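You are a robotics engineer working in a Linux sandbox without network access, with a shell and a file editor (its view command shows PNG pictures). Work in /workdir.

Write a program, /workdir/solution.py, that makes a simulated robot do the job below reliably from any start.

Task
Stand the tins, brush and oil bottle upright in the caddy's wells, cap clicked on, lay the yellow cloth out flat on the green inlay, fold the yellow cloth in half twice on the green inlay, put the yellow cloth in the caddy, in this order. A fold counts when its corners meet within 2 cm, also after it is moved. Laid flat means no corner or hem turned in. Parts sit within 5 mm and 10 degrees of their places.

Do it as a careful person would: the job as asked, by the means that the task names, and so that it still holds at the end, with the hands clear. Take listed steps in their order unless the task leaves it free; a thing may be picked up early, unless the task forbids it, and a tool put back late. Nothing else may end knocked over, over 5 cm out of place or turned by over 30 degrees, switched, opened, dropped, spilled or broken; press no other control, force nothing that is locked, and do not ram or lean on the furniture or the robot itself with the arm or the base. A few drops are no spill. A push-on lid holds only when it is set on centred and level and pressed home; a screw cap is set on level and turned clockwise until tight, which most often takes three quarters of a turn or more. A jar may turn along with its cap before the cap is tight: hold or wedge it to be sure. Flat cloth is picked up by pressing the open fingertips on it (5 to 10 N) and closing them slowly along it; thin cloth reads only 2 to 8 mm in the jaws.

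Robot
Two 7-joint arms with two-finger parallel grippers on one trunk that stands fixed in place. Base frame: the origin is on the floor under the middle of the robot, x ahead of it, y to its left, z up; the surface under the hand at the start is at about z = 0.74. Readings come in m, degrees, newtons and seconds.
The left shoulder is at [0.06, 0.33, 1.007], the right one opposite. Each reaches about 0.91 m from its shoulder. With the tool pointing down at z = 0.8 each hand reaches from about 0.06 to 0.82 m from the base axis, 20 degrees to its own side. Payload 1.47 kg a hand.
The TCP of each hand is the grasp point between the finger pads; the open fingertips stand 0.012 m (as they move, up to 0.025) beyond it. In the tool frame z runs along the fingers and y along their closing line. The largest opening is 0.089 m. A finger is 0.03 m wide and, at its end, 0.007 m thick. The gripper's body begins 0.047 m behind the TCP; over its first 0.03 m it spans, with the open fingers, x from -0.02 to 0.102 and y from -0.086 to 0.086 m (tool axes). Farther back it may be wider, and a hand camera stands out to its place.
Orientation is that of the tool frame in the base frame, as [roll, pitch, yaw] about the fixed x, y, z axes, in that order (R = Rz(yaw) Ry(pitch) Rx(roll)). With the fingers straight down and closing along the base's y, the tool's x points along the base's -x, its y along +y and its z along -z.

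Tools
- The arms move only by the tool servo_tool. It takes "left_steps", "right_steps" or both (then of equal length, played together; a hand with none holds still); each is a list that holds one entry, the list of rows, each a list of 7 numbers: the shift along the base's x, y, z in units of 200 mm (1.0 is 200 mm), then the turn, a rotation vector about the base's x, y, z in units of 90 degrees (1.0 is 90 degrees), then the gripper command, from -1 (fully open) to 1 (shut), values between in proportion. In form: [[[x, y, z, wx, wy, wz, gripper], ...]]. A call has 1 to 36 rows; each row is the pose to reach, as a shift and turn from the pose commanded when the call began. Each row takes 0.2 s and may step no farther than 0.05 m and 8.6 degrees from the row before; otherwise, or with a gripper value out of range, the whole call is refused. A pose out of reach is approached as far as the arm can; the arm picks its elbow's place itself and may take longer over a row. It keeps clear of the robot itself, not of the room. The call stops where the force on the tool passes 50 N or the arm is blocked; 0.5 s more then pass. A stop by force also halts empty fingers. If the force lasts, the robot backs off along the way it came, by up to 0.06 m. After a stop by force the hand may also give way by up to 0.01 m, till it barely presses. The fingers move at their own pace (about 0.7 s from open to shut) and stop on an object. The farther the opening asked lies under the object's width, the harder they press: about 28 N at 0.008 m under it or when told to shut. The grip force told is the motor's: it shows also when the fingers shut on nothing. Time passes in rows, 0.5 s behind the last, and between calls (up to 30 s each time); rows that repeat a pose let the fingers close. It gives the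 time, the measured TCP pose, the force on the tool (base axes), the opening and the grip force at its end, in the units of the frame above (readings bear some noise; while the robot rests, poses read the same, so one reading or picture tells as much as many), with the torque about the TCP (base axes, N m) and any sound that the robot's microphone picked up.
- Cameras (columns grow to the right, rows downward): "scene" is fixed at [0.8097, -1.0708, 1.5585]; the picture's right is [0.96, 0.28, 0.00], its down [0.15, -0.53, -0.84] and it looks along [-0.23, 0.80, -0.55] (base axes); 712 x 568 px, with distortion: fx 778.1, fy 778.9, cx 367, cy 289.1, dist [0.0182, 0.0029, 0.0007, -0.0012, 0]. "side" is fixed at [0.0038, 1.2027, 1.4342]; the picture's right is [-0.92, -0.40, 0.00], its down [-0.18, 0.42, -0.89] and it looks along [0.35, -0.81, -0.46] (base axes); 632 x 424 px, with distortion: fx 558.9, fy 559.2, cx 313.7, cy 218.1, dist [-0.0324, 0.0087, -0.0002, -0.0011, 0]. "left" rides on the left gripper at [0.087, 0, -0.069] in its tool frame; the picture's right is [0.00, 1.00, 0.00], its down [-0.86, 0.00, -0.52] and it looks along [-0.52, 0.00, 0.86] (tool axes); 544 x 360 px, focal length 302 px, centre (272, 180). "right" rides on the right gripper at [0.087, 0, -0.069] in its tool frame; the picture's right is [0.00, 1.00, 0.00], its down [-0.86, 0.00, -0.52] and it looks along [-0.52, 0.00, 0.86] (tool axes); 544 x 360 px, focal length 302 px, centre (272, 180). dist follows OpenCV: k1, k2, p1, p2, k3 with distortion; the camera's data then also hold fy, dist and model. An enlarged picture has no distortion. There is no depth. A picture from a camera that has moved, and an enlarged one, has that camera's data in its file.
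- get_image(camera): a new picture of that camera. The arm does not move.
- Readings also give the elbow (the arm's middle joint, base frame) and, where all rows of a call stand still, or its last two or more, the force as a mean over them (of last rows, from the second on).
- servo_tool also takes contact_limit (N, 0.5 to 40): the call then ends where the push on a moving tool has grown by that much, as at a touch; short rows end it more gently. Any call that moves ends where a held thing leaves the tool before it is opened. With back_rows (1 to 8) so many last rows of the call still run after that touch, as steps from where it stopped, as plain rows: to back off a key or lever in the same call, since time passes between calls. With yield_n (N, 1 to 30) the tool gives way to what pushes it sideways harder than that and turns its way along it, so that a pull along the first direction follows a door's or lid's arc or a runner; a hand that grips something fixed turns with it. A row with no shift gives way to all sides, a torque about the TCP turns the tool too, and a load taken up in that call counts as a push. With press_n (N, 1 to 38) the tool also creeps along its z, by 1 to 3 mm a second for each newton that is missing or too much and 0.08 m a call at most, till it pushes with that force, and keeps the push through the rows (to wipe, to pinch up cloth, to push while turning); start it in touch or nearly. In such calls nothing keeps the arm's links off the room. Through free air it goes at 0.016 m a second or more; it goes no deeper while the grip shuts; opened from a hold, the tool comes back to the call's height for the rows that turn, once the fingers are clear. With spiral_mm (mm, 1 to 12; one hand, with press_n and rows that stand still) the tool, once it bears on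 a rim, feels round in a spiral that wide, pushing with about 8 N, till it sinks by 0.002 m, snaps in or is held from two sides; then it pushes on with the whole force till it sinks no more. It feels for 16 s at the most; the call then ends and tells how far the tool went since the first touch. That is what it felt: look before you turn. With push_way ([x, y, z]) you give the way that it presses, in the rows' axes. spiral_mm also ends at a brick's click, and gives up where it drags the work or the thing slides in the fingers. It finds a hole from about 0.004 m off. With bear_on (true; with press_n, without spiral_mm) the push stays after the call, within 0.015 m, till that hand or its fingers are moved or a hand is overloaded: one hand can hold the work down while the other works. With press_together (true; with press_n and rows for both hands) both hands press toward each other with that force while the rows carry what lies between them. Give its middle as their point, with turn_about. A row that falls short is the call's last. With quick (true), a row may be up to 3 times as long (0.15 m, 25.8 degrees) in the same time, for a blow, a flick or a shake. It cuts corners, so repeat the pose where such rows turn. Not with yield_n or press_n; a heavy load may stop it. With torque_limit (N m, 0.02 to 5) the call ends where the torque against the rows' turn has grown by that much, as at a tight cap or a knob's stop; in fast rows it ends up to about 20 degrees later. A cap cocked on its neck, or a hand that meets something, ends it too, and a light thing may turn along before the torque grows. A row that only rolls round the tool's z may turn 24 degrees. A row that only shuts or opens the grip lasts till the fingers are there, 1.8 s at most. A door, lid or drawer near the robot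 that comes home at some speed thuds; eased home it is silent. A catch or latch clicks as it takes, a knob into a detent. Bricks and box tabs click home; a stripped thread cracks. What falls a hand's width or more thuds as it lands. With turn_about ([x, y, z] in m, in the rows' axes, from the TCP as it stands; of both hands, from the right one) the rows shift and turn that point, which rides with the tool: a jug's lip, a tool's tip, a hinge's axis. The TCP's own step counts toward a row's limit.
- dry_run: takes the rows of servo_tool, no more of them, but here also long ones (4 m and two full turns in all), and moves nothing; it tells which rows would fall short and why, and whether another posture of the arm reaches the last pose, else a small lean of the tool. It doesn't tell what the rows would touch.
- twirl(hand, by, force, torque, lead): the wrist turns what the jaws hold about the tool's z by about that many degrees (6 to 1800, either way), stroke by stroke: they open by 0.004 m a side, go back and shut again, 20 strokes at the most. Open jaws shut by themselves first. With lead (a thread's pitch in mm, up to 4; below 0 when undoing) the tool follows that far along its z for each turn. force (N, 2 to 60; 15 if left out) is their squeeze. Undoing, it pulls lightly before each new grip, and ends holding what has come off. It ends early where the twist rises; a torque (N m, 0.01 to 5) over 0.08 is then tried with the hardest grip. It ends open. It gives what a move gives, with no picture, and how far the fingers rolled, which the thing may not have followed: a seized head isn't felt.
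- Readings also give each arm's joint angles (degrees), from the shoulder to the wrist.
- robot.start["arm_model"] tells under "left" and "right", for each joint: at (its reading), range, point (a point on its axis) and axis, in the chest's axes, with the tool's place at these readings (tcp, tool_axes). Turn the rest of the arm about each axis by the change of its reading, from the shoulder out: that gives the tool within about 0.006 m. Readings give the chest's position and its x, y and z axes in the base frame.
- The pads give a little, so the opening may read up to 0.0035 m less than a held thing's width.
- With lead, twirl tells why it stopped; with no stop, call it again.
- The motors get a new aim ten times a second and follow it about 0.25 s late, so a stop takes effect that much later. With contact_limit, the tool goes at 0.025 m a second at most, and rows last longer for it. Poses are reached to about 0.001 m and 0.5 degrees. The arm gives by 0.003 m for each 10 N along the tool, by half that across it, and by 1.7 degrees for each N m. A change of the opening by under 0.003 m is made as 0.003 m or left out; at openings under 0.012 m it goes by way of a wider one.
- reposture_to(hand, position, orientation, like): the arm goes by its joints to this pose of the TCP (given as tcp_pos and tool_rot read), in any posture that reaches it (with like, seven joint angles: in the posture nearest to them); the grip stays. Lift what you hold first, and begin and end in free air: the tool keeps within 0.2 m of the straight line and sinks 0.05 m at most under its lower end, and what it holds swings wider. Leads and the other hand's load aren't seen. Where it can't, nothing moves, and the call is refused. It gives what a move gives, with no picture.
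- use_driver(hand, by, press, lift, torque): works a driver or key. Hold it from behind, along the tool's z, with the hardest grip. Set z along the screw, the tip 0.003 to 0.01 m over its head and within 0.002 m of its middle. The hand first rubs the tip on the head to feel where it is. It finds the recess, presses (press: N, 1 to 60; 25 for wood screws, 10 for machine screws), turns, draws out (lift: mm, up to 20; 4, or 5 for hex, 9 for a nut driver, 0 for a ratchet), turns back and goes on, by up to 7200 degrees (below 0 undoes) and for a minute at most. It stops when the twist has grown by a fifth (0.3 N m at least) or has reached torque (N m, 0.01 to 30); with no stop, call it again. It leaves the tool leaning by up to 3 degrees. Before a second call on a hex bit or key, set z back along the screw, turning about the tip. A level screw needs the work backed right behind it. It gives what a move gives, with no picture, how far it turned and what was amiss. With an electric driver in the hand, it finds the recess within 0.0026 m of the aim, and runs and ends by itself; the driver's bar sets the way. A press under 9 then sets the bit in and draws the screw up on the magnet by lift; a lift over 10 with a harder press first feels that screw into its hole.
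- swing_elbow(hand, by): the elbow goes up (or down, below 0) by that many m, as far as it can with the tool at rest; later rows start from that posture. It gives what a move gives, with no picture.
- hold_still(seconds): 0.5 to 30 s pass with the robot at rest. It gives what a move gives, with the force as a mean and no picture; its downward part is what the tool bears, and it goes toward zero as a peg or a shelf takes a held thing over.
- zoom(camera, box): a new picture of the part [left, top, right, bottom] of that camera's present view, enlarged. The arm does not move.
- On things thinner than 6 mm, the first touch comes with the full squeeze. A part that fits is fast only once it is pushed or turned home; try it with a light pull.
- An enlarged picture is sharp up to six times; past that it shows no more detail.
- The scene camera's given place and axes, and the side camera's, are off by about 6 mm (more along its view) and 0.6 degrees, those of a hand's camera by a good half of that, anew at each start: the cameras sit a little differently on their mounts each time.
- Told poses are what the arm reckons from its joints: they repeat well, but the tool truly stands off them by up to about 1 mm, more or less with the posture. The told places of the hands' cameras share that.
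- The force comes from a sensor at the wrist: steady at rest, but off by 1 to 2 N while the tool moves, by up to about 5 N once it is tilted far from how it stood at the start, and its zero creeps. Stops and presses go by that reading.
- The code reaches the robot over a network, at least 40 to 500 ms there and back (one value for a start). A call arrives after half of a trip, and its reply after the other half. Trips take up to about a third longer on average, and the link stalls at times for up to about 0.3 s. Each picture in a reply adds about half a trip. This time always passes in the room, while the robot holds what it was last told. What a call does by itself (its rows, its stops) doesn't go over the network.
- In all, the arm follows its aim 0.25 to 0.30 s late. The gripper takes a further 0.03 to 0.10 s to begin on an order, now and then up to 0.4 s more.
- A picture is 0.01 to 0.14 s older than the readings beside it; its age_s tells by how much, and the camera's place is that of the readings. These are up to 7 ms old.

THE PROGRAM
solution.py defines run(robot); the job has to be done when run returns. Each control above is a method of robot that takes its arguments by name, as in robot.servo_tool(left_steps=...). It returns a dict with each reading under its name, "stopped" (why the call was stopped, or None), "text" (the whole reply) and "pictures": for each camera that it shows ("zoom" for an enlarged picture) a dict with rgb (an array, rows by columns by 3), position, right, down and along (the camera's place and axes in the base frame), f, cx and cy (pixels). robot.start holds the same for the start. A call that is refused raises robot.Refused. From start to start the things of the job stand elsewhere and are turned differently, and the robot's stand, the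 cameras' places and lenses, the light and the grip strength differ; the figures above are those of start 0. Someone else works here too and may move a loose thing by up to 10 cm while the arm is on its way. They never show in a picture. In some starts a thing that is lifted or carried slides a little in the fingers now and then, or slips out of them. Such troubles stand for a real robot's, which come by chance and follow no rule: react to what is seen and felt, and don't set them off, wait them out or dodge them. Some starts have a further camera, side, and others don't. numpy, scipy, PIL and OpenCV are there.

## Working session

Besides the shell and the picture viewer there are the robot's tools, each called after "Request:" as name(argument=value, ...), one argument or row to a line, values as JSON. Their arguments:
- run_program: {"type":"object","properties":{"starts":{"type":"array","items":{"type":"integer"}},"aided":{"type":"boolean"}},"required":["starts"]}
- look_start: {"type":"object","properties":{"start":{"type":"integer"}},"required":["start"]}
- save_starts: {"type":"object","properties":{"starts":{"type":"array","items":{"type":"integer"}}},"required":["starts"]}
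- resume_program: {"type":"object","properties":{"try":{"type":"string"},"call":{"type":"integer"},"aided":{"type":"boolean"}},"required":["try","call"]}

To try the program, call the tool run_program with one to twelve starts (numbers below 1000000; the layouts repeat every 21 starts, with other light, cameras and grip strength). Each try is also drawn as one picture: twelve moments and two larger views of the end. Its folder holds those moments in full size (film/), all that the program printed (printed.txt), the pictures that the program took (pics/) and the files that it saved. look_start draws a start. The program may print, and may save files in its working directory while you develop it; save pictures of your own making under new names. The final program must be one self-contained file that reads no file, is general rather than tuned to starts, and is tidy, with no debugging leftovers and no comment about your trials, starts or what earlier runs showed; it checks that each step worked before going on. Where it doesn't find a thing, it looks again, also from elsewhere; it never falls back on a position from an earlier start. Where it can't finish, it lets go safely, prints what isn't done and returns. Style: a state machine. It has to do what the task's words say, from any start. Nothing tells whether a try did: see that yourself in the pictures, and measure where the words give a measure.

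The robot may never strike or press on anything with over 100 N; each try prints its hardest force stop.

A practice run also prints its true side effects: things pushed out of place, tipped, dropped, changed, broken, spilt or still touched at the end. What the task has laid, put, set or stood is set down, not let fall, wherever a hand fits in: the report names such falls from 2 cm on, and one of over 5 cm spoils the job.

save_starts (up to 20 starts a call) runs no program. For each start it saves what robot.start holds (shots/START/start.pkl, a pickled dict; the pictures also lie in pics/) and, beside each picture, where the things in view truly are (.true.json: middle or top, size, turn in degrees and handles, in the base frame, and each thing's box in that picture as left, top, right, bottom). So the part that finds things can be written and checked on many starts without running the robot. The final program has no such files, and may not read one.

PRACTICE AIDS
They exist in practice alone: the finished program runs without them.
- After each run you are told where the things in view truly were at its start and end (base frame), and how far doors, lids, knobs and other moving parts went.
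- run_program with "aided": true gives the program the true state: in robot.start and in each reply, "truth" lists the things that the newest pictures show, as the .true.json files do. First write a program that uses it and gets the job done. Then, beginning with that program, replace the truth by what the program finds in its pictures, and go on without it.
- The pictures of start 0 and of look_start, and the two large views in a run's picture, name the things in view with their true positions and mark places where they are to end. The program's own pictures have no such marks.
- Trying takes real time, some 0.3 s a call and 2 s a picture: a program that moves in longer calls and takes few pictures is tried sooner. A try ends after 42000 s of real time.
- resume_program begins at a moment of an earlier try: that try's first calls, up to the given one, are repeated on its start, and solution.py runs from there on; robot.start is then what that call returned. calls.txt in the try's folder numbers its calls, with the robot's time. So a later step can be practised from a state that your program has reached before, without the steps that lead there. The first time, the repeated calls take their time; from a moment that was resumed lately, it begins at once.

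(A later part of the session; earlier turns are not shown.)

```bash
cd /workdir && cat src/75_pincher.py src/90_job.py
```

```text
# ----------------------------------------------------------------------------
# Looking at the cloth, pinching it and letting it go
# ----------------------------------------------------------------------------

# Where the cloth is pinched, the azimuth along which the jaws had best close, and from how wide.
Pinch = collections.namedtuple("Pinch", "point way opening")
DOWN = [0, 0, -1]


def pinching(pinch, level, face, lean):
    """The pose whose fingertips rest on both sides of the pinch's point."""
    q = pose((0, 0, 0), face, lean, pinch.opening)
    heel = -PAD * np.clip(lean / 8, -1, 1)
    q[:3] = at(pinch.point, level) - axes(q) @ [heel, 0, tip_length(pinch.opening)]
    q[:2] -= 0.008 * np.clip(lean / 15, -1, 1) * heading(face)
    return q


def resting(hand, q, level, by=(0.0, 0.0), opening=0.0):
    """The pose with its tips shifted, and its lowest point at a level."""
    q = moved(by_tip(hand, at(tip_of(q)[:2] + by, level + 0.003), q[3], q[4:6]), opening=opening)
    return moved(q, UP * (level - lowest(q)))


class Hold:
    """The poses in which both hands have the cloth, to be carried about as one."""

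    def __init__(self, poses, table):
        self.poses, self.table = poses, table
        left, right = (tip_of(poses[h])[:2] for h in HANDS)
        self.middle, self.span, self.line = (left + right) / 2, norm(left - right), 90 + wrap(azimuth(left - right) - 90)

    def at(self, xy, height, line=90.0, back=0.0):
        """The poses with their middle over xy, the left hand at the azimuth `line` from the right one,
        and the fingers leaned back toward the cloth that they draw."""
        turn = line - self.line
        spin, half = turning(np.radians(turn) * UP)[:2, :2], heading(line) * self.span / 2
        return {h: by_tip(h, at(xy + SIDE[h] * half, self.table + height), q[3] + turn, spin @ q[4:6] + back * heading(line + 90))
                for h, q in self.poses.items()}

    def straighten(self, xy, height):
        """Takes as much lean out of the hands as they can do without, side by side over xy."""
        leaning = self.poses
        for share in np.linspace(0, 1, 5):
            self.poses = {h: pose(q, q[3], share * q[4:6], q[6]) for h, q in leaning.items()}
            if arms_gap(*self.at(xy, height).values()) > 0.03:
                break

    def lifting(self, xy, height):
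        """The stations that lift the cloth and turn it on the way to xy, till the hands stand abreast."""
        first = min(height, 0.15)
        return [self.at(self.middle + share * (xy - self.middle), first + share * (height - first),
                        self.line + share * (90 - self.line)) for share in np.linspace(0, 1, 6)]


class Pincher:
    def __init__(self, scout):
        self.scout, self.arms, self.eyes, self.room = scout, scout.arms, scout.eyes, scout.room
        self.inlay = None

    def overview(self, xy):
        view = self.scout.view_of("left", at(xy, self.room.table), 0.48, (0, -8, -16, -24), (0,))
        if view is None:
            raise Trouble("the left hand cannot look at the inlay")
        return view

    def find_inlay(self):
        for x, y in ((-0.09, 0.3), (-0.15, 0.2), (0.0, 0.35)):
            self.inlay = Inlay.find(self.overview(self.room.caddy.top[:2] + (x, y)), self.room.table)
            if self.inlay:
                caddy = self.room.caddy
                self.inlay.right = max(self.inlay.right, *(caddy.point(*caddy.HALF * (s, 1))[1] + 0.005 for s in (-1, 1)))
                log('   inlay', self.inlay.near, self.inlay.right, self.inlay.left, len(self.inlay.others), self.room.caddy.top, self.room.caddy.yaw, self.eyes.correction['left'].tolist())  #DBG
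                return
        raise Trouble("the inlay was not found")

    def look(self):
        """The cloth as it lies now, from as many places as it takes to see all of it."""
        inlay, level = self.inlay, self.room.table + 0.002
        plan = Plan((inlay.near - 0.1, inlay.right - 0.3), (inlay.near + 0.62, inlay.right + 0.6), 0.001)
        spots = np.array([(0.17, 0.18), (0.05, 0.18), (0.3, 0.18), (0.2, -0.02), (0.2, 0.38)]) + (inlay.near, inlay.right)
        self.scout.travel({"left": viewing(at(spots[0], level), 0.48), "right": Scout.PARKED["right"]})
        views = []
        for spot in spots:
            views.append(self.overview(spot))
            sheet = Sheet.find(views, plan, level)
            if sheet and sheet.whole:
                break
        if sheet is None:
            raise Trouble("the cloth was not found")
        if len(views) == 1:
            low, high = sheet.border.min(0) - 0.015, sheet.border.max(0) + 0.015
            views.insert(0, self.eyes.zoom("left", views[0], np.array([at(low, level), at(high, level)])))
            sheet = Sheet.find(views, plan, level) or sheet
        logsheet(self, sheet, views)  #DBG
        return sheet

    def trails(self):
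        """Whether the scene camera shows cloth at the table's edge."""
        inlay, view = self.inlay, self.eyes.look("scene")
        strip = Plan((inlay.near - 0.05, inlay.right - 0.02), (inlay.near + 0.005, inlay.left + 0.02), 0.004)
        return cloth_coloured(strip.lay(view, self.room.table)[0] * (view.grey.mean() / view.grey)).sum() > 12

    def wrists_clear(self, poses):
        return all(norm(q[4:6]) < 50 and self.room.clearance(*wrist_spheres(h, q)) > 0.01 for h, q in poses.items())

    def stances(self, hand, pinch, turn=0.0, offs=(0,)):
        """Poses for a pinch with their costs, cheapest first; the hand has to be free to turn on by `turn`."""
        found, out, caddy = [], outward(hand, pinch.point), self.room.caddy
        level = caddy.tray()[2] if caddy.over_tray(at(pinch.point, 0)) else self.room.table
        for off, side in itertools.product(offs, (90, -90)):
            face = out + wrap(pinch.way + off + side - out)
            for lean in range(-24, 49, 6):
                q = pinching(pinch, level, face, lean)
                if abs(face - out) < 160 and abs(face + turn - out) < 155 and in_reach(hand, q) and self.wrists_clear({hand: q}):
                    centres, radii = hand_spheres(moved(q, 0.004 * UP))
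                    if min(self.room.clearance(centres, radii), self.inlay.clearance(centres, radii)) > 0.0035:
                        found.append((abs(off) / 25 + abs(lean) / 30 + (lean / 40) ** 2 + abs(face + turn / 2 - out) / 300, q))
        return sorted(found, key=lambda f: f[0])[:30]

    def holds_for(self, pinches, xy, height, offs=(0,)):
        """The handiest holds at two pinches, {hand: pinch}, that can be lifted to over xy: [(cost, hold)]."""
        turn = wrap(90 - azimuth(pinches["left"].point - pinches["right"].point))
        options = [[(cost, q, arm_spheres(h, q)) for cost, q in self.stances(h, pinches[h], turn, offs)] for h in HANDS]
        found = []
        for (a, left, first), (b, right, second) in sorted(itertools.product(*options), key=lambda o: o[0][0] + o[1][0])[:150]:
            hold = Hold({"left": left, "right": right}, self.room.table)
            gap = gap_between(first, second)
            if gap > 0.015 and all(abs(left[3] - h.poses["left"][3]) + abs(right[3] - h.poses["right"][3]) > 40 for _, h in found):
                gap = min([gap] + [arms_gap(*poses.values()) for poses in hold.lifting(xy, height)])
                found += [(a + b + 20 * max(0, 0.04 - gap), hold)] * (gap > 0.01)
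            if len(found) == 3:
                break
        return found

    def approach(self, poses, onward=()):
        """Brings the hands to just over poses, each from its own side, if the arms can go there and onward."""
        over = {h: moved(q, 0.03 * UP) for h, q in poses.items()}
        aside = {h: drawn_in(h, moved(q, (-0.04, 0.1 * SIDE[h], 0.1))) for h, q in over.items()}
        for via in (None, aside):
            way = self.scout.way_to(over, via=via)
            apart = len(poses) == 1 or all(arms_gap(station["left"], station["right"]) > 0.012 for station in way)
            if apart and self.arms.can_follow(by_hand(way + [poses, *onward])):
                self.arms.go(by_hand(way))
                return True
        return False

    def load(self, hand):
        """The force on a hand, and the torque about its fingertips."""
        q, force = self.arms.pose(hand), self.arms.force(hand)
        return np.array([force, self.arms.read(hand, "ft_torque") - np.cross(tip_of(q) - q[:3], force)])

    def press(self, poses, force):
        """Comes down from just over poses and presses on the cloth, rocking each hand until both of its
        fingertips bear alike. Returns the reading that stands for the force."""
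        arms = self.arms
        arms.go({h: [moved(q, 0.013 * UP)] for h, q in poses.items()}, step=0.012)
        idle = {h: self.load(h) for h in poses}
        reading = float(np.clip(force + np.mean([load[0, 2] for load in idle.values()]), 2, 30))
        rock = {h: np.zeros(7) for h in poses}
        arms.move({h: [moved(q, 0.005 * UP)] for h, q in poses.items()})
        for _ in range(7):
            arms.move({h: [arms.pose(h) + rock[h]] * 4 for h in poses}, press_n=reading, push_way=DOWN)
            even = True
            for h, q in poses.items():
                push, torque = self.load(h) - idle[h]
                line, lever = unit(axes(q)[:2, 1]), q[6] / 2 + 0.0035
                uneven = across(torque) @ line / (force * lever)
                rock[h][4:6] = line * np.clip(uneven, -1, 1) * 0.9
                even &= push[2] > 0.6 * force and (abs(uneven) < 0.15 or q[6] == 0)
                log('   press', h, round(push[2], 1), round(uneven, 2), arms.pose(h)[4:6].round(2))  #DBG
            if even:
                break
        return reading

    def holds(self, hand):
        return 0.0007 < self.arms.width(hand) < 0.02 and self.arms.opening[hand] < 0.001

    def pinch(self, poses, force, inward=None, lift=0.025):
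        """Presses the open fingertips on the cloth, shuts them slowly, and once more where the cloth
        has given way and left them slack; then lifts it a little. A hand that has a way inward keeps
        that finger still, and sweeps the cloth's edge toward it with the other."""
        arms = self.arms
        drift = {h: at(inward[h], 0) * q[6] / 2 if inward else np.zeros(3) for h, q in poses.items()}
        reading = self.press(poses, force)
        arms.move({h: [moved(arms.pose(h), share * drift[h], opening=q[6] * (1 - share)) for share in (*np.linspace(0, 1, 9), 1, 1)]
                   for h, q in poses.items()}, press_n=reading, push_way=DOWN)
        for _ in range(3):
            slack = [h for h in poses if arms.read(h, "finger_force") < 16]
            if slack:
                log('   SLACK', [(arms.width(h), float(arms.read(h, "finger_force"))) for h in slack])  #DBG
                arms.move({h: [moved(arms.pose(h), opening=opening) for opening in (0.007, 0.0, 0.0)] for h in slack})
        arms.move({h: [arms.pose(h)] * 3 for h in poses}, press_n=3, push_way=DOWN)
        arms.go({h: [moved(arms.pose(h), share * lift * UP) for share in (0.4, 1)] for h in poses})
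        log('   PINCH', force, [arms.width(h) for h in poses], [q[3:].round(3).tolist() for q in poses.values()])  #DBG
        return all(self.holds(h) for h in poses)

    def carry(self, stations, **options):
        self.arms.go(by_hand(stations), **options)
        if not all(self.holds(h) for h in stations[0]):
            raise Trouble("the cloth has slipped out")

    def lowered(self, poses, height):
        return {h: resting(h, q, self.room.table + height) for h, q in poses.items()}

    def let_go(self, hands, level, stroke=(0.0, 0.0)):
        """Opens the jaws, strokes the pinched bit down with their tips at a level, and lifts them."""
        arms, ways = self.arms, {}
        for h in hands:
            q = arms.pose(h)
            way = [resting(h, q, level, share * np.array(stroke), 0.02) for share in (0.33, 0.67, 1)]
            ways[h] = way + [moved(way[-1], 0.05 * UP)]
        arms.move({h: [moved(arms.pose(h), opening=0.014)] for h in hands})
        arms.move(ways)

    def set_down(self, hands=HANDS):
        """Lowers what the hands hold onto the inlay, where they are, and lets go."""
        self.arms.move(by_hand([self.lowered({h: self.arms.pose(h) for h in hands}, 0.012)]), step=0.02, contact_limit=8)
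        self.let_go(hands, min(lowest(self.arms.pose(h)) for h in hands))

    def bring_back(self):
        """Draws cloth that one hand or both still hold over the inlay and sets it down there."""
        arms, inlay = self.arms, self.inlay
        hands = [h for h in HANDS if self.holds(h)]
        if hands:
            if len(hands) == 1:
                self.scout.park(*(h for h in HANDS if h not in hands))
            middle = np.mean([tip_of(arms.pose(h)) for h in hands], axis=0)
            spot = np.array([inlay.near + 0.28, inlay.middle(SHORT), self.room.table + 0.09])
            lift = UP * max(0, spot[2] - middle[2])
            arms.move({h: [by_tip(h, tip_of(arms.pose(h)) + by, arms.pose(h)[3], arms.pose(h)[4:6]) for by in (lift, spot - middle)]
                       for h in hands}, step=0.03)
            self.set_down(hands)


# ----------------------------------------------------------------------------
# The job, as a state machine: each state does one step, checks it and names the next state
# ----------------------------------------------------------------------------

class Job:
    SETBACKS, TAKES, ROUNDS = 9, 14, 45
    MISFIT = {1: 0.016, 2: 0.022}

    def __init__(self, robot):
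        self.arms, self.room = Arms(robot), Room()
        self.scout = Scout(self.arms, Eyes(self.arms), self.room)
        self.stower, self.folder = Stower(self.scout), Folder(self.scout)
        self.setbacks, self.takes, self.tries = (collections.Counter() for _ in range(3))
        self.part = self.held = self.sheet = None
        self.clicked = self.done = False
        self.folds = self.rounds = 0
        self.areas = []

    def run(self):
        state = self.get_ready
        while state:
            log('=====', state.__name__, self.part and self.part.name, _N[0])  #DBG
            self.tries[state] += 1
            try:
                state = state()
            except Trouble as trouble:
                state = self.recover(trouble)

    def recover(self, trouble):
        """Empties the hands and takes the job up again by looking, unless this step has failed too often."""
        print(f"Setback: {trouble}")
        log('TROUBLE', trouble)  #DBG
        self.setbacks[self.part] += 1
        try:
            for hand in HANDS:
                self.arms.unlock(hand)
            if self.stower.holds():
                self.stower.put_back()
            elif self.stower.route:
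                self.stower.let_go()
            elif self.folder.inlay:
                self.folder.bring_back()
        except Trouble as more:
            print(f"Setback: {more}")
        if self.setbacks[self.part] > self.SETBACKS:
            return self.finish
        if self.setbacks[None] % 3 == 2:
            self.folds = 0
        if self.room.caddy is None:
            return self.get_ready
        if self.part:
            return self.search_part
        return self.look_at_cloth if self.folder.inlay else self.find_inlay

    def get_ready(self):
        self.scout.travel({"left": Scout.PARKED["left"], "right": viewing((0.5, -0.27, self.room.table), 0.48, 90)})
        self.scout.measure_caddy()
        return self.next_part

    # The tins, the brush, the bottle and its cap

    def next_part(self):
        self.part = next((shape for shape in PARTS if shape not in self.room.stowed), None)
        if self.part is None:
            return self.find_inlay
        return self.locate_part if self.part in self.room.places else self.search_part

    def search_part(self):
        self.stower.survey(self.part)
        return self.locate_part

    def locate_part(self):
        if not self.stower.locate(self.part):
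            raise Trouble(f"the {self.part.name} or a thing near it is not where it was seen")
        (centre, axis), goal = self.room.places[self.part], self.room.goal(self.part)
        return self.check_part if norm(centre - goal[0]) < 0.004 and axis[2] > 0.98 else self.take_part

    def take_part(self):
        self.takes[self.part] += 1
        if self.takes[self.part] > self.TAKES:
            return self.finish
        self.stower.plan(self.part)
        self.held = self.stower.pick(self.part)
        return self.carry_part

    def carry_part(self):
        self.stower.carry(self.part)
        self.held = self.stower.regard_held(self.part, self.held)
        return self.put_part

    def put_part(self):
        goal = self.stower.route.goal
        self.stower.put(self.part, self.held, goal)
        return self.locate_part if self.room.caddy.over_tray(goal[0]) else self.check_part

    def check_part(self):
        if not self.stower.is_home(self.part):
            self.scout.measure_caddy()
            if not self.stower.is_home(self.part, (-25, 20)):
                raise Trouble(f"the {self.part.name} does not stand in its place")
        if self.part is CAP and not self.clicked:
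            return self.click_cap
        self.room.stowed.append(self.part)
        return self.next_part

    def click_cap(self):
        self.clicked = self.stower.press_cap()
        if not self.clicked:
            raise Trouble("the cap was not heard to click")
        return self.check_part

    # The cloth

    def find_inlay(self):
        self.scout.park("right")
        self.scout.calibrate_left()
        self.folder.find_inlay()
        return self.look_at_cloth

    def look_at_cloth(self):
        """Checks the last step on the cloth, and goes back as far as is needed if it did not work."""
        sheet = self.sheet = self.folder.look()
        while self.folds and sheet.misfit(self.folds) > self.MISFIT[self.folds]:
            self.folds -= 1
        if self.rounds > self.ROUNDS:
            return self.finish
        if self.folds == 2 and self.room.caddy.over_tray(at(sheet.middle, 0)):
            return self.check_cloth
        if self.folds == 2:
            return self.stow_cloth if self.tries[self.press_cloth] else self.press_cloth
        return self.fold_cloth_again if self.folds == 1 else self.judge_cloth

    def judge_cloth(self):
        """What the unfolded cloth needs to lie flat and square on the inlay."""
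        sheet, overhang = self.sheet, self.folder.inlay.overhang(self.sheet.border)
        laid_out = sheet.area > 0.96 * LONG * SHORT and sheet.length() > sheet.width()
        if not self.tries[self.settle_cloth] and (overhang[0] > 0.018 or laid_out and overhang.max() > 0.002):
            return self.settle_cloth
        if laid_out and (self.folder.turned_over or len(self.areas) > 6) and overhang.max() < 0.008:
            if not self.tries[self.smooth_cloth]:
                return self.smooth_cloth
            if sheet.flat:
                return self.square_cloth if abs(sheet.skew) > 0.002 and self.tries[self.square_cloth] < 3 else self.fold_cloth
        return self.spread_cloth

    def spread_cloth(self):
        """Lays the cloth out anew: by two corners, or by one where it lies doubled or gets no more open."""
        self.rounds += 1
        self.tries.clear()
        self.areas.append(self.sheet.area / (LONG * SHORT))
        stuck = len(self.areas) > 3 and np.ptp(self.areas[-3:]) < 0.04 and self.areas[-1] < 0.92
        if stuck or self.sheet.doubled or len(self.areas) > 10:
            self.areas = []
            self.folder.shake_out(self.sheet)
        else:
            self.folder.spread(self.sheet)
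        return self.look_at_cloth

    def settle_cloth(self):
        self.folder.settle(self.sheet)
        return self.look_at_cloth

    def smooth_cloth(self):
        self.folder.smooth(self.sheet)
        return self.look_at_cloth

    def square_cloth(self):
        self.folder.square(self.sheet)
        return self.look_at_cloth

    def pinch_force(self, state):
        """A light press, under which the layers stay together; a firmer one each time that it has not held."""
        self.rounds += self.tries[state] > 1
        return min(3 + 1.5 * self.tries[state], 10)

    def fold_cloth(self):
        self.folds, self.areas = 1, []
        self.folder.fold_first(self.sheet, self.pinch_force(self.fold_cloth) + 1)
        return self.look_at_cloth

    def fold_cloth_again(self):
        self.folds = 2
        self.folder.fold_second(self.sheet, self.pinch_force(self.fold_cloth_again))
        return self.look_at_cloth

    def press_cloth(self):
        self.folder.press_corners(self.sheet)
        return self.look_at_cloth

    def stow_cloth(self):
        self.scout.park("left")
        if not self.scout.caddy_stands(self.folder.view_tray()):
            self.scout.measure_caddy()
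            return self.look_at_cloth
        self.folder.stow(self.sheet, self.pinch_force(self.stow_cloth) + 0.5)
        return self.check_cloth

    def check_cloth(self):
        sheet = self.folder.in_tray()
        self.done = sheet is not None and sheet.misfit(2) < self.MISFIT[2]
        self.folds = 0
        return self.finish if self.done else self.look_at_cloth

    def finish(self):
        """Clears the hands and tells what is left undone."""
        with contextlib.suppress(Trouble):
            self.scout.park(*HANDS)
        undone = [f"the {shape.name} is not in its place" for shape in PARTS if shape not in self.room.stowed]
        undone += ["the cloth is not folded and in the caddy"] * (not self.done)
        print("Not done: " + "; ".join(undone) + "." if undone else "The job is done.")


def run(robot):
    truth0(robot)  #DBG
    Job(robot).run()
```

```bash
cd /workdir && cat src/80_folder.py
```

```text
# ----------------------------------------------------------------------------
# Spreading, smoothing and folding the cloth, and putting it away
# ----------------------------------------------------------------------------

class Folder(Pincher):
    OFFS = (0, 15, -15, 30, -30, 45, -45, 60, -60, 75, -75)
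    HIGH = 0.44
    ASLANT = ((0.09, -0.09, 0.47), (0.07, -0.1, 0.4), (0.17, -0.02, 0.19), (0.28, 0.07, 0.05), (0.32, 0.1, 0.02))

    def __init__(self, scout):
        super().__init__(scout)
        self.missed = []
        self.crosswise = self.turned_over = False
        self.top = 1

    # Spreading

    @staticmethod
    def corner_pinch(corner, toward):
        """A pinch in a corner that closes square to its side that leads toward another corner."""
        inward = unit(corner.sides.sum(0))
        along, other = sorted(corner.sides, key=lambda side: -side @ unit(toward - corner.tip))
        if corner.sharp > 0.4 and abs(along @ other) < 0.35:
            return Pinch(corner.tip + 0.016 * along + 0.0105 * other, azimuth(across(along)), 0.043)
        return Pinch(corner.tip + 0.022 * inward, azimuth(inward), 0.046)

    def corner_pairs(self, sheet):
        """Corners for the left and the right hand, best the cloth's own that end a whole short side: [(score, a, b)]."""
        options = []
        corners = [c for c in sheet.corners if c.tip[0] > self.inlay.near - 0.02]
        for a, b in itertools.permutations(corners, 2):
            span, line = norm(a.tip - b.tip), unit(a.tip - b.tip)
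            if span > 0.12 and abs(wrap(90 - azimuth(line))) < 115:
                between = b.tip + np.linspace(0.15, 0.85, 8)[:, None] * span * line
                edge = ramp(np.mean([sheet.off_outline(p) for p in between]), 0.018, 0.008) * max(a.sharp, b.sharp)
                ahead = ramp(-(sheet.middle - a.tip) @ across(line), 0.0, 0.05) * ramp(line[1], 0.3, 0.8)
                whole = max(4 * ramp(abs(span - SHORT + 0.002), 0.02, 0.01), 2.5 * ramp(abs(span - LONG), 0.02, 0.01),
                            1.5 * ramp(abs(span - 0.285), 0.07, 0.035))
                score = (1.5 * (a.sharp + b.sharp) + 5 * min(span, 0.3) + edge * (1.5 + 1.2 * ahead + whole)
                         - 2 * (span > LONG + 0.025) - 4 * (self.crosswise and span > 0.35)
                         - sum(0.8 for p in self.missed for c in (a, b) if norm(p - c.tip) < 0.04))
                options.append((score, a, b))
        return sorted(options, key=lambda o: -o[0])

    def take_corners(self, sheet, xy):
        """Pinches the cloth at the best two corners that can be reached and lifted; None if it isn't held."""
        pairs, options = self.corner_pairs(sheet), []
        for score, a, b in pairs[:30]:
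            if len(options) < 8:
                pinches = {"left": self.corner_pinch(a, b.tip), "right": self.corner_pinch(b, a.tip)}
                options += [(score - 0.4 * cost, hold, a, b) for cost, hold in self.holds_for(pinches, xy, self.HIGH, self.OFFS)]
        for score, hold, a, b in sorted(options, key=lambda o: -o[0]):
            if self.approach(hold.poses, hold.lifting(xy, self.HIGH)):
                log('   choose', round(score, 2), round(pairs[0][0], 2), round(hold.line), [(c.tip.round(3).tolist(), round(c.sharp, 2)) for c in (a, b)])  #DBG
                self.missed += [a.tip, b.tip]
                if self.pinch(hold.poses, 6):
                    return hold
                self.missed = self.missed[:-2] + [c.tip for h, c in zip(HANDS, (a, b)) if not self.holds(h)]
                self.set_down()
                return None
        self.fetch(sheet)
        return None

    def fetch(self, sheet):
        """Draws the cloth toward the near middle of the lane with one hand, so that other corners come in reach."""
        inlay = self.inlay
        goal = np.array([inlay.near + 0.15, inlay.middle(SHORT)])
        inner = sheet.border[::25] + 0.03 * np.array([unit(sheet.middle - p) for p in sheet.border[::25]])
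        spots = [p for p in inner if p[0] > inlay.near + 0.01 and all(norm(p - other) > 0.04 for other in self.missed)]
        by = goal - sheet.middle if norm(goal - sheet.middle) > 0.05 else np.array([0.1, 0.0])
        for spot, hand in itertools.product(sorted(spots, key=lambda p: -p @ by)[:12], HANDS):
            for _, q in self.stances(hand, Pinch(spot, azimuth(by), 0.05), 0, self.OFFS)[:1]:
                end = np.maximum(spot + by, (inlay.near + 0.04, inlay.right + 0.04))
                there = {hand: by_tip(hand, at(end, self.room.table + 0.06), q[3], q[4:6])}
                self.scout.park(*HANDS)
                if self.approach({hand: q}, [there]):
                    self.missed.append(spot)
                    if self.pinch({hand: q}, 8, lift=0.05):
                        self.carry([there], step=0.03)
                    return self.set_down([hand])
        raise Trouble("no part of the cloth can be reached")

    def drape(self, hold, y, low, end):
        """Lowers the hanging cloth before the table's edge and draws it along the line y onto the inlay,
        as far as x = end or until nothing trails."""
        near = self.inlay.near
        limit = near + 0.2
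        while limit < near + LONG + 0.03 and self.wrists_clear(hold.at((limit + 0.005, y), 0.003)):
            limit += 0.005
        before, last = near - 0.06, min(near + LONG - 0.012, limit - 0.03)
        end = min(end, last)
        log('   DRAPE', round(end - near, 3), round(limit - near, 3))  #DBG
        self.carry([hold.at((before, y), self.HIGH)] + [hold.at((before, y), low)] * 3)
        self.carry([hold.at((before + share * (end - before), y), height)
                    for share, height in ((0.35, 0.6 * low), (0.75, 0.045), (0.95, 0.025))], step=0.03)
        while end < last and self.trails():
            end = min(end + 0.06, last)
            self.carry([hold.at((end - 0.015, y), 0.025)], step=0.02)
        self.carry([self.lowered(hold.at((end, y), 0.0), 0.004)], step=0.02)
        logcloth2(self, 'laid')  #DBG
        self.let_go(HANDS, self.room.table + 0.003, (min(0.04, limit - end), 0))
        self.missed = []

    def spread(self, sheet):
        """Lifts the cloth by two corners, pulls it taut and lays it out."""
        arms, inlay = self.arms, self.inlay
        aloft = np.array([inlay.near + 0.06, inlay.middle(SHORT)])
        hold = self.take_corners(sheet, aloft)
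        if hold is None:
            return
        self.turned_over = (sheet.middle - hold.middle) @ heading(hold.line - 90) > 0.05
        self.carry(hold.lifting(aloft, self.HIGH))
        arms.move({h: [moved(arms.pose(h), (0, SIDE[h] * max(0.02, 0.48 - hold.span) / 2, 0))] for h in HANDS},
                  step=0.02, contact_limit=3)
        hold = Hold({h: arms.pose(h) for h in HANDS}, self.room.table)
        log('   TAUT', round(hold.span, 4), arms.force('left'), arms.force('right'))  #DBG
        low, length = (0.3, LONG) if sheet.nearly_open and abs(hold.span - 0.265) < 0.035 else (0.16, 0.23)
        y = inlay.middle(min(hold.span, LONG - 0.03) + 0.025)
        self.crosswise, hold.span = hold.span > 0.34, min(hold.span - 0.005, 0.33)
        hold.straighten((inlay.near + 0.1, y), 0.1)
        self.carry([hold.at((aloft[0], y), self.HIGH)])
        self.drape(hold, y, low, inlay.near + length)

    def peel(self, hand, q):
        """Pinches lightly, anew if need be, until the jaws have the top layer alone; failing that, more layers."""
        for opening, force, thickest in ((0.03, 4, 0.003), (0.027, 4, 0.003), (0.034, 3, 0.003), (0.04, 7, 0.02)):
            if self.pinch({hand: moved(q, opening=opening)}, force, lift=0.012) and self.arms.width(hand) < thickest:
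                return True
            self.arms.shift(hand, opening=0.03)
        return False

    def shake_out(self, sheet):
        """Lifts the cloth by the top layer at one corner, so that its folds fall open, and lays it out aslant.
        As only one hand has it, it stays over the table."""
        inlay, table = self.inlay, self.room.table
        y = inlay.middle(SHORT)
        self.scout.park(*HANDS)
        self.crosswise = self.turned_over = False
        for corner in sorted(sheet.corners, key=lambda c: norm(c.tip - (inlay.near, inlay.right))
                             + sum(norm(p - c.tip) < 0.04 for p in self.missed)):
            inward = unit(corner.sides.sum(0))
            pinch = Pinch(corner.tip + 0.038 * inward, azimuth(inward), 0.04)
            for hand in sorted(HANDS, key=lambda h: -SIDE[h] * y) * int(pinch.point[0] > inlay.near):
                tips = [at(pinch.point, table + 0.2)] + [(inlay.near + ahead, y + SIDE[hand] * aside, table + height)
                                                        for ahead, aside, height in self.ASLANT]
                for _, q in self.stances(hand, pinch, 0, self.OFFS)[:2]:
                    way = [{hand: by_tip(hand, np.array(tip), q[3])} for tip in tips]
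                    if self.approach({hand: q}, way):
                        self.missed.append(corner.tip)
                        if self.peel(hand, q):
                            self.carry(way[:2])
                            self.carry(way[2:] + [self.lowered(way[-1], 0.004)], step=0.03)
                            self.let_go([hand], table + 0.003, 0.025 * unit((1, SIDE[hand])))
                            self.missed = []
                        return
        self.fetch(sheet)

    # Smoothing

    def touch(self, spots, ways, force):
        """Presses the shut fingertips on the cloth at spots from which they can slide on by ways, both given by hand.
        Returns the reading that stands for the force, or None if they cannot get there."""
        table, ends = self.room.table, {}
        for h, spot in spots.items():
            out = outward(h, spot)
            ends[h] = resting(h, by_tip(h, at(spot + ways[h], table), out + wrap(azimuth(ways[h]) - out, 180)), table)
        poses = {h: moved(q, at(-ways[h], 0)) for h, q in ends.items()}
        return self.press(poses, force) if self.wrists_clear(ends) and self.approach(poses, [ends]) else None

    def slide(self, ways, reading):
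        """Slides the pressing fingertips by ways and lifts them."""
        arms = self.arms
        arms.move({h: [moved(arms.pose(h), at(way, 0))] * 3 for h, way in ways.items()},
                  step=max(0.002, *(norm(way) / 10 for way in ways.values())), press_n=reading, push_way=DOWN)
        arms.move({h: [moved(arms.pose(h), 0.04 * UP)] for h in ways})

    def draw(self, choices, ways, force):
        """Draws the cloth by ways with the fingertips, at the first choice of spots that they can get to."""
        for spots in choices:
            reading = self.touch(spots, ways, force)
            if reading:
                return self.slide(ways, reading)

    def settle(self, sheet):
        """Draws the cloth by its far end till all of it is on the inlay."""
        near, right, left = self.inlay.overhang(sheet.border)
        ends = {h: sheet.border[np.argmax(sheet.border @ (1, SIDE[h]))] for h in HANDS}
        by = np.array([0.07 if near > 0.018 else max(near + 0.008, 0.004), max(right + 0.006, 0) - max(left + 0.006, 0)])
        log('   SETTLE', by.round(4))  #DBG
        self.draw([{h: end + inset * unit(sheet.middle - end) for h, end in ends.items()} for inset in np.arange(0.035, 0.13, 0.015)],
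                  {h: by for h in HANDS}, 6)

    def smooth(self, sheet):
        """Strokes outward just over each corner, which opens one that is turned up, and presses it down.
        Meanwhile the other hand holds the cloth at the opposite corner."""
        arms = self.arms
        for diagonal in (1, -1):
            places = {h: np.array([1 + diagonal * SIDE[h], 1 + SIDE[h]]) / 2 for h in HANDS}
            outs = {h: unit(unit(sheet.point(a, b) - sheet.point(1 - a, b)) + unit(sheet.point(a, b) - sheet.point(a, 1 - b)))
                    for h, (a, b) in places.items()}
            spots = {h: sheet.point(*places[h]) - 0.055 * outs[h] for h in HANDS}
            for length in (0.044, 0.034):
                reading = self.touch(spots, {h: length * outs[h] for h in HANDS}, 5)
                if reading:
                    for h in HANDS:
                        arms.move({h: [moved(arms.pose(h), at(by * outs[h], 0.0045)) for by in (0, length)]}, step=0.008)
                        arms.move({h: [arms.pose(h)] * 3}, press_n=reading, push_way=DOWN)
                    arms.move({h: [moved(arms.pose(h), 0.04 * UP)] for h in HANDS})
                    logcloth2(self, 'stroked')  #DBG
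                    break

    def square(self, sheet):
        """Pulls the shorter diagonal of the flat cloth out, so that its corners stand square."""
        choices = [{h: sheet.point(far if SIDE[h] * sheet.skew < 0 else 0.08, 0.5 + 0.42 * SIDE[h]) for h in HANDS}
                   for far in (0.92, 0.88, 0.84)]
        pull = unit(choices[0]["left"] - choices[0]["right"]) * (0.0055 + abs(sheet.skew) / 1.1)
        log('   SQUARE', round(sheet.skew * 1000, 1))  #DBG
        self.draw(choices, {h: SIDE[h] * pull / 2 for h in HANDS}, 7)

    # Folding

    def take_line(self, left, right, opening, force, xy, height, thickness=0.0):
        """Pinches up the cloth at two points and lifts it to over xy, so that it hangs in halves
        from the line through them. None if the jaws don't hold so thick a fold of it."""
        way = azimuth(across(left - right))
        pinches = {"left": Pinch(left, way, opening), "right": Pinch(right, way, opening)}
        for _, hold in self.holds_for(pinches, xy, height):
            if self.approach(hold.poses, hold.lifting(xy, height)):
                log('   FOLD line', round(hold.line, 1), hold.middle.round(4), round(hold.span, 4))  #DBG
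                if not self.pinch(hold.poses, force, lift=0.015) or min(map(self.arms.width, HANDS)) < thickness:
                    return self.set_down()
                logcloth2(self, 'pinched')  #DBG
                self.carry([hold.at(hold.middle, height, hold.line)] + hold.lifting(xy, height)[1:], step=0.025)
                return hold
        raise Trouble("the line to be folded along cannot be reached")

    def fold_first(self, sheet, force):
        """Folds the cloth across its length and draws it over the table's edge onto the inlay, the fold ahead."""
        near, y = self.inlay.near, self.inlay.middle(SHORT)
        left, right = (sheet.point(0, aside) + unit(sheet.point(1, aside) - sheet.point(0, aside))
                       * ((LONG + sheet.length(aside)) / 4 + 0.002) for aside in (1, 0))
        inset = 0.018 * unit(left - right)
        hold = self.take_line(left - inset, right + inset, 0.044, force, np.array([near - 0.06, y]), 0.214)
        if hold:
            self.carry([hold.at((near - 0.06, y), 0.124)] * 3, step=0.025)
            way = [hold.at((near + x, y), height) for x, height in ((0.037, 0.074), (0.164, 0.025), (0.214, 0.015))]
            self.carry(way + [self.lowered(way[-1], 0.008)], step=0.02)
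            self.let_go(HANDS, self.room.table + 0.012, (0.02, 0))

    def flatter_side(self, sheet):
        """The side (1 left, -1 right) where the once folded cloth's corners stand up less.
        Seen from over the other side, they seem to lie the farther out, the higher they stand."""
        level, aside, widths = self.room.table + 0.002, unit(sheet.point(0, 1) - sheet.point(0, 0)), {}
        self.scout.park("right")
        for side in (1, -1):
            view = self.scout.view_of("left", at(sheet.point(0, 0.5 - 0.45 * side), level), 0.37, (0, -8), (0,))
            seen = view and Sheet.find([view], sheet.plan, level)
            keep('side', [bare(view)], (self.inlay.near, self.inlay.right))  #DBG
            if seen:
                widths[side] = np.ptp(seen.border[np.abs((seen.border - sheet.point(0, 0.5)) @ across(aside)) < 0.03] @ aside)
        log('   SIDES', {side: round(1000 * w, 1) for side, w in widths.items()})  #DBG
        return min(widths, key=widths.get, default=1)

    def fold_second(self, sheet, force):
        """Folds the cloth across its width in the same way, with the flatter corners on top.
        The fold is left round, to be taken by later."""
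        near, y = self.inlay.near, self.inlay.right + 0.23
        self.top = self.flatter_side(sheet)
        far_end, near_end = (sheet.point(ahead, 0.5 + 0.01 * self.top) for ahead in (1, 0))
        line = unit(far_end - near_end)
        points = (far_end - 0.04 * line, near_end + 0.018 * line)[::self.top]
        hold = self.take_line(*points, 0.056, force, np.array([near - 0.01, y]), 0.16, 0.0028)
        if hold:
            for height in (0.16, 0.05):
                self.carry([hold.at((near - 0.09, y), height, back=15)] * 2, step=0.025)
            way = [hold.at((near + x, y), height, back=15) for x, height in ((0.01, 0.036), (0.094, 0.025), (0.145, 0.02))]
            self.carry(way + [self.lowered(way[-1], 0.008)], step=0.02)
            logcloth2(self, 'laid')  #DBG
            self.let_go(HANDS, self.room.table + 0.01)

    def press_corners(self, sheet):
        """Presses down the four corners of the twice folded cloth."""
        hand = "right" if self.top > 0 else "left"
        corner = sheet.point(0, (1 + SIDE[hand]) / 2)
        inward = unit(unit(sheet.point(1, (1 + SIDE[hand]) / 2) - corner) + unit(sheet.point(0, 0.5) - corner))
        self.scout.park(*(h for h in HANDS if h != hand))
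        self.draw([{hand: corner + 0.02 * inward}], {hand: -1e-4 * inward}, 6)

    # Putting it away

    def view_tray(self):
        view = self.scout.view_of("right", self.room.caddy.tray(), 0.36)
        if view is None:
            raise Trouble("the right hand cannot look into the tray")
        return view

    def towing(self, start, way):
        """The way from a point into the tray for a cloth that trails toward `way`: [(tip, turn of the cloth)]."""
        caddy = self.room.caddy
        gate, end, inward = caddy.point(0, 0.15)[:2], caddy.point(0, -0.028)[:2], heading(caddy.yaw - 90)
        a, b, c, d = start, start - 0.07 * way, gate - 0.65 * norm(gate - start) * inward, gate
        t = np.linspace(0, 1, 21)[1:, None]
        path = np.vstack([(1 - t) ** 3 * a + 3 * t * (1 - t) ** 2 * b + 3 * t ** 2 * (1 - t) * c + t ** 3 * d,
                          np.linspace(gate, end, 13)[1:]])
        found, trail = [], way
        for last, point in zip([start, *path], path):
            trail = unit(last + 0.07 * trail - point)
            height = np.interp((end - point) @ inward, (0, 0.004, 0.028, 0.09, 0.18, 0.25), (0.016, 0.025, 0.06, 0.07, 0.06, 0.025))
            found.append((at(point, self.room.table + height), wrap(azimuth(trail) - azimuth(way))))
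        return found

    def stow(self, sheet, force):
        """Takes the folded cloth by the middle of its last fold and tows it over the caddy's side into the tray."""
        spine, way = sheet.spine
        pinch = Pinch(spine + 0.0125 * way, azimuth(way), 0.045)
        path = self.towing(spine + 0.035 * way, way)
        for _, q in self.stances("right", pinch, path[-1][1])[:6]:
            stations = [{"right": by_tip("right", tip, q[3] + turn, (1 - k / len(path)) * q[4:6])} for k, (tip, turn) in enumerate(path)]
            if self.approach({"right": q}, stations[2::3] + stations[-1:]):
                if not self.pinch({"right": q}, force, {"right": way}, 0.012):
                    return self.set_down(["right"])
                logcloth2(self, 'laid')  #DBG
                self.carry(stations, step=0.02)
                logcloth2(self, 'laid')  #DBG
                return self.let_go(["right"], self.room.caddy.tray()[2] + 0.01)
        raise Trouble("the folded cloth cannot be reached")

    def in_tray(self):
        """The cloth as it is seen in the caddy, if all of it lies in the tray."""
        caddy, view = self.room.caddy, self.view_tray()
        plan = Plan(caddy.top[:2] - 0.25, caddy.top[:2] + 0.3, 0.001)
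        sheet = Sheet.find([view], plan, caddy.tray()[2] + 0.004)
        logsheet(self, sheet, [view], 'tray')  #DBG
        inner = sheet and sheet.middle + 0.95 * (sheet.border - sheet.middle)
        return sheet if sheet and sheet.whole and all(caddy.over_tray(at(p, 0)) for p in inner[::10]) else None
```

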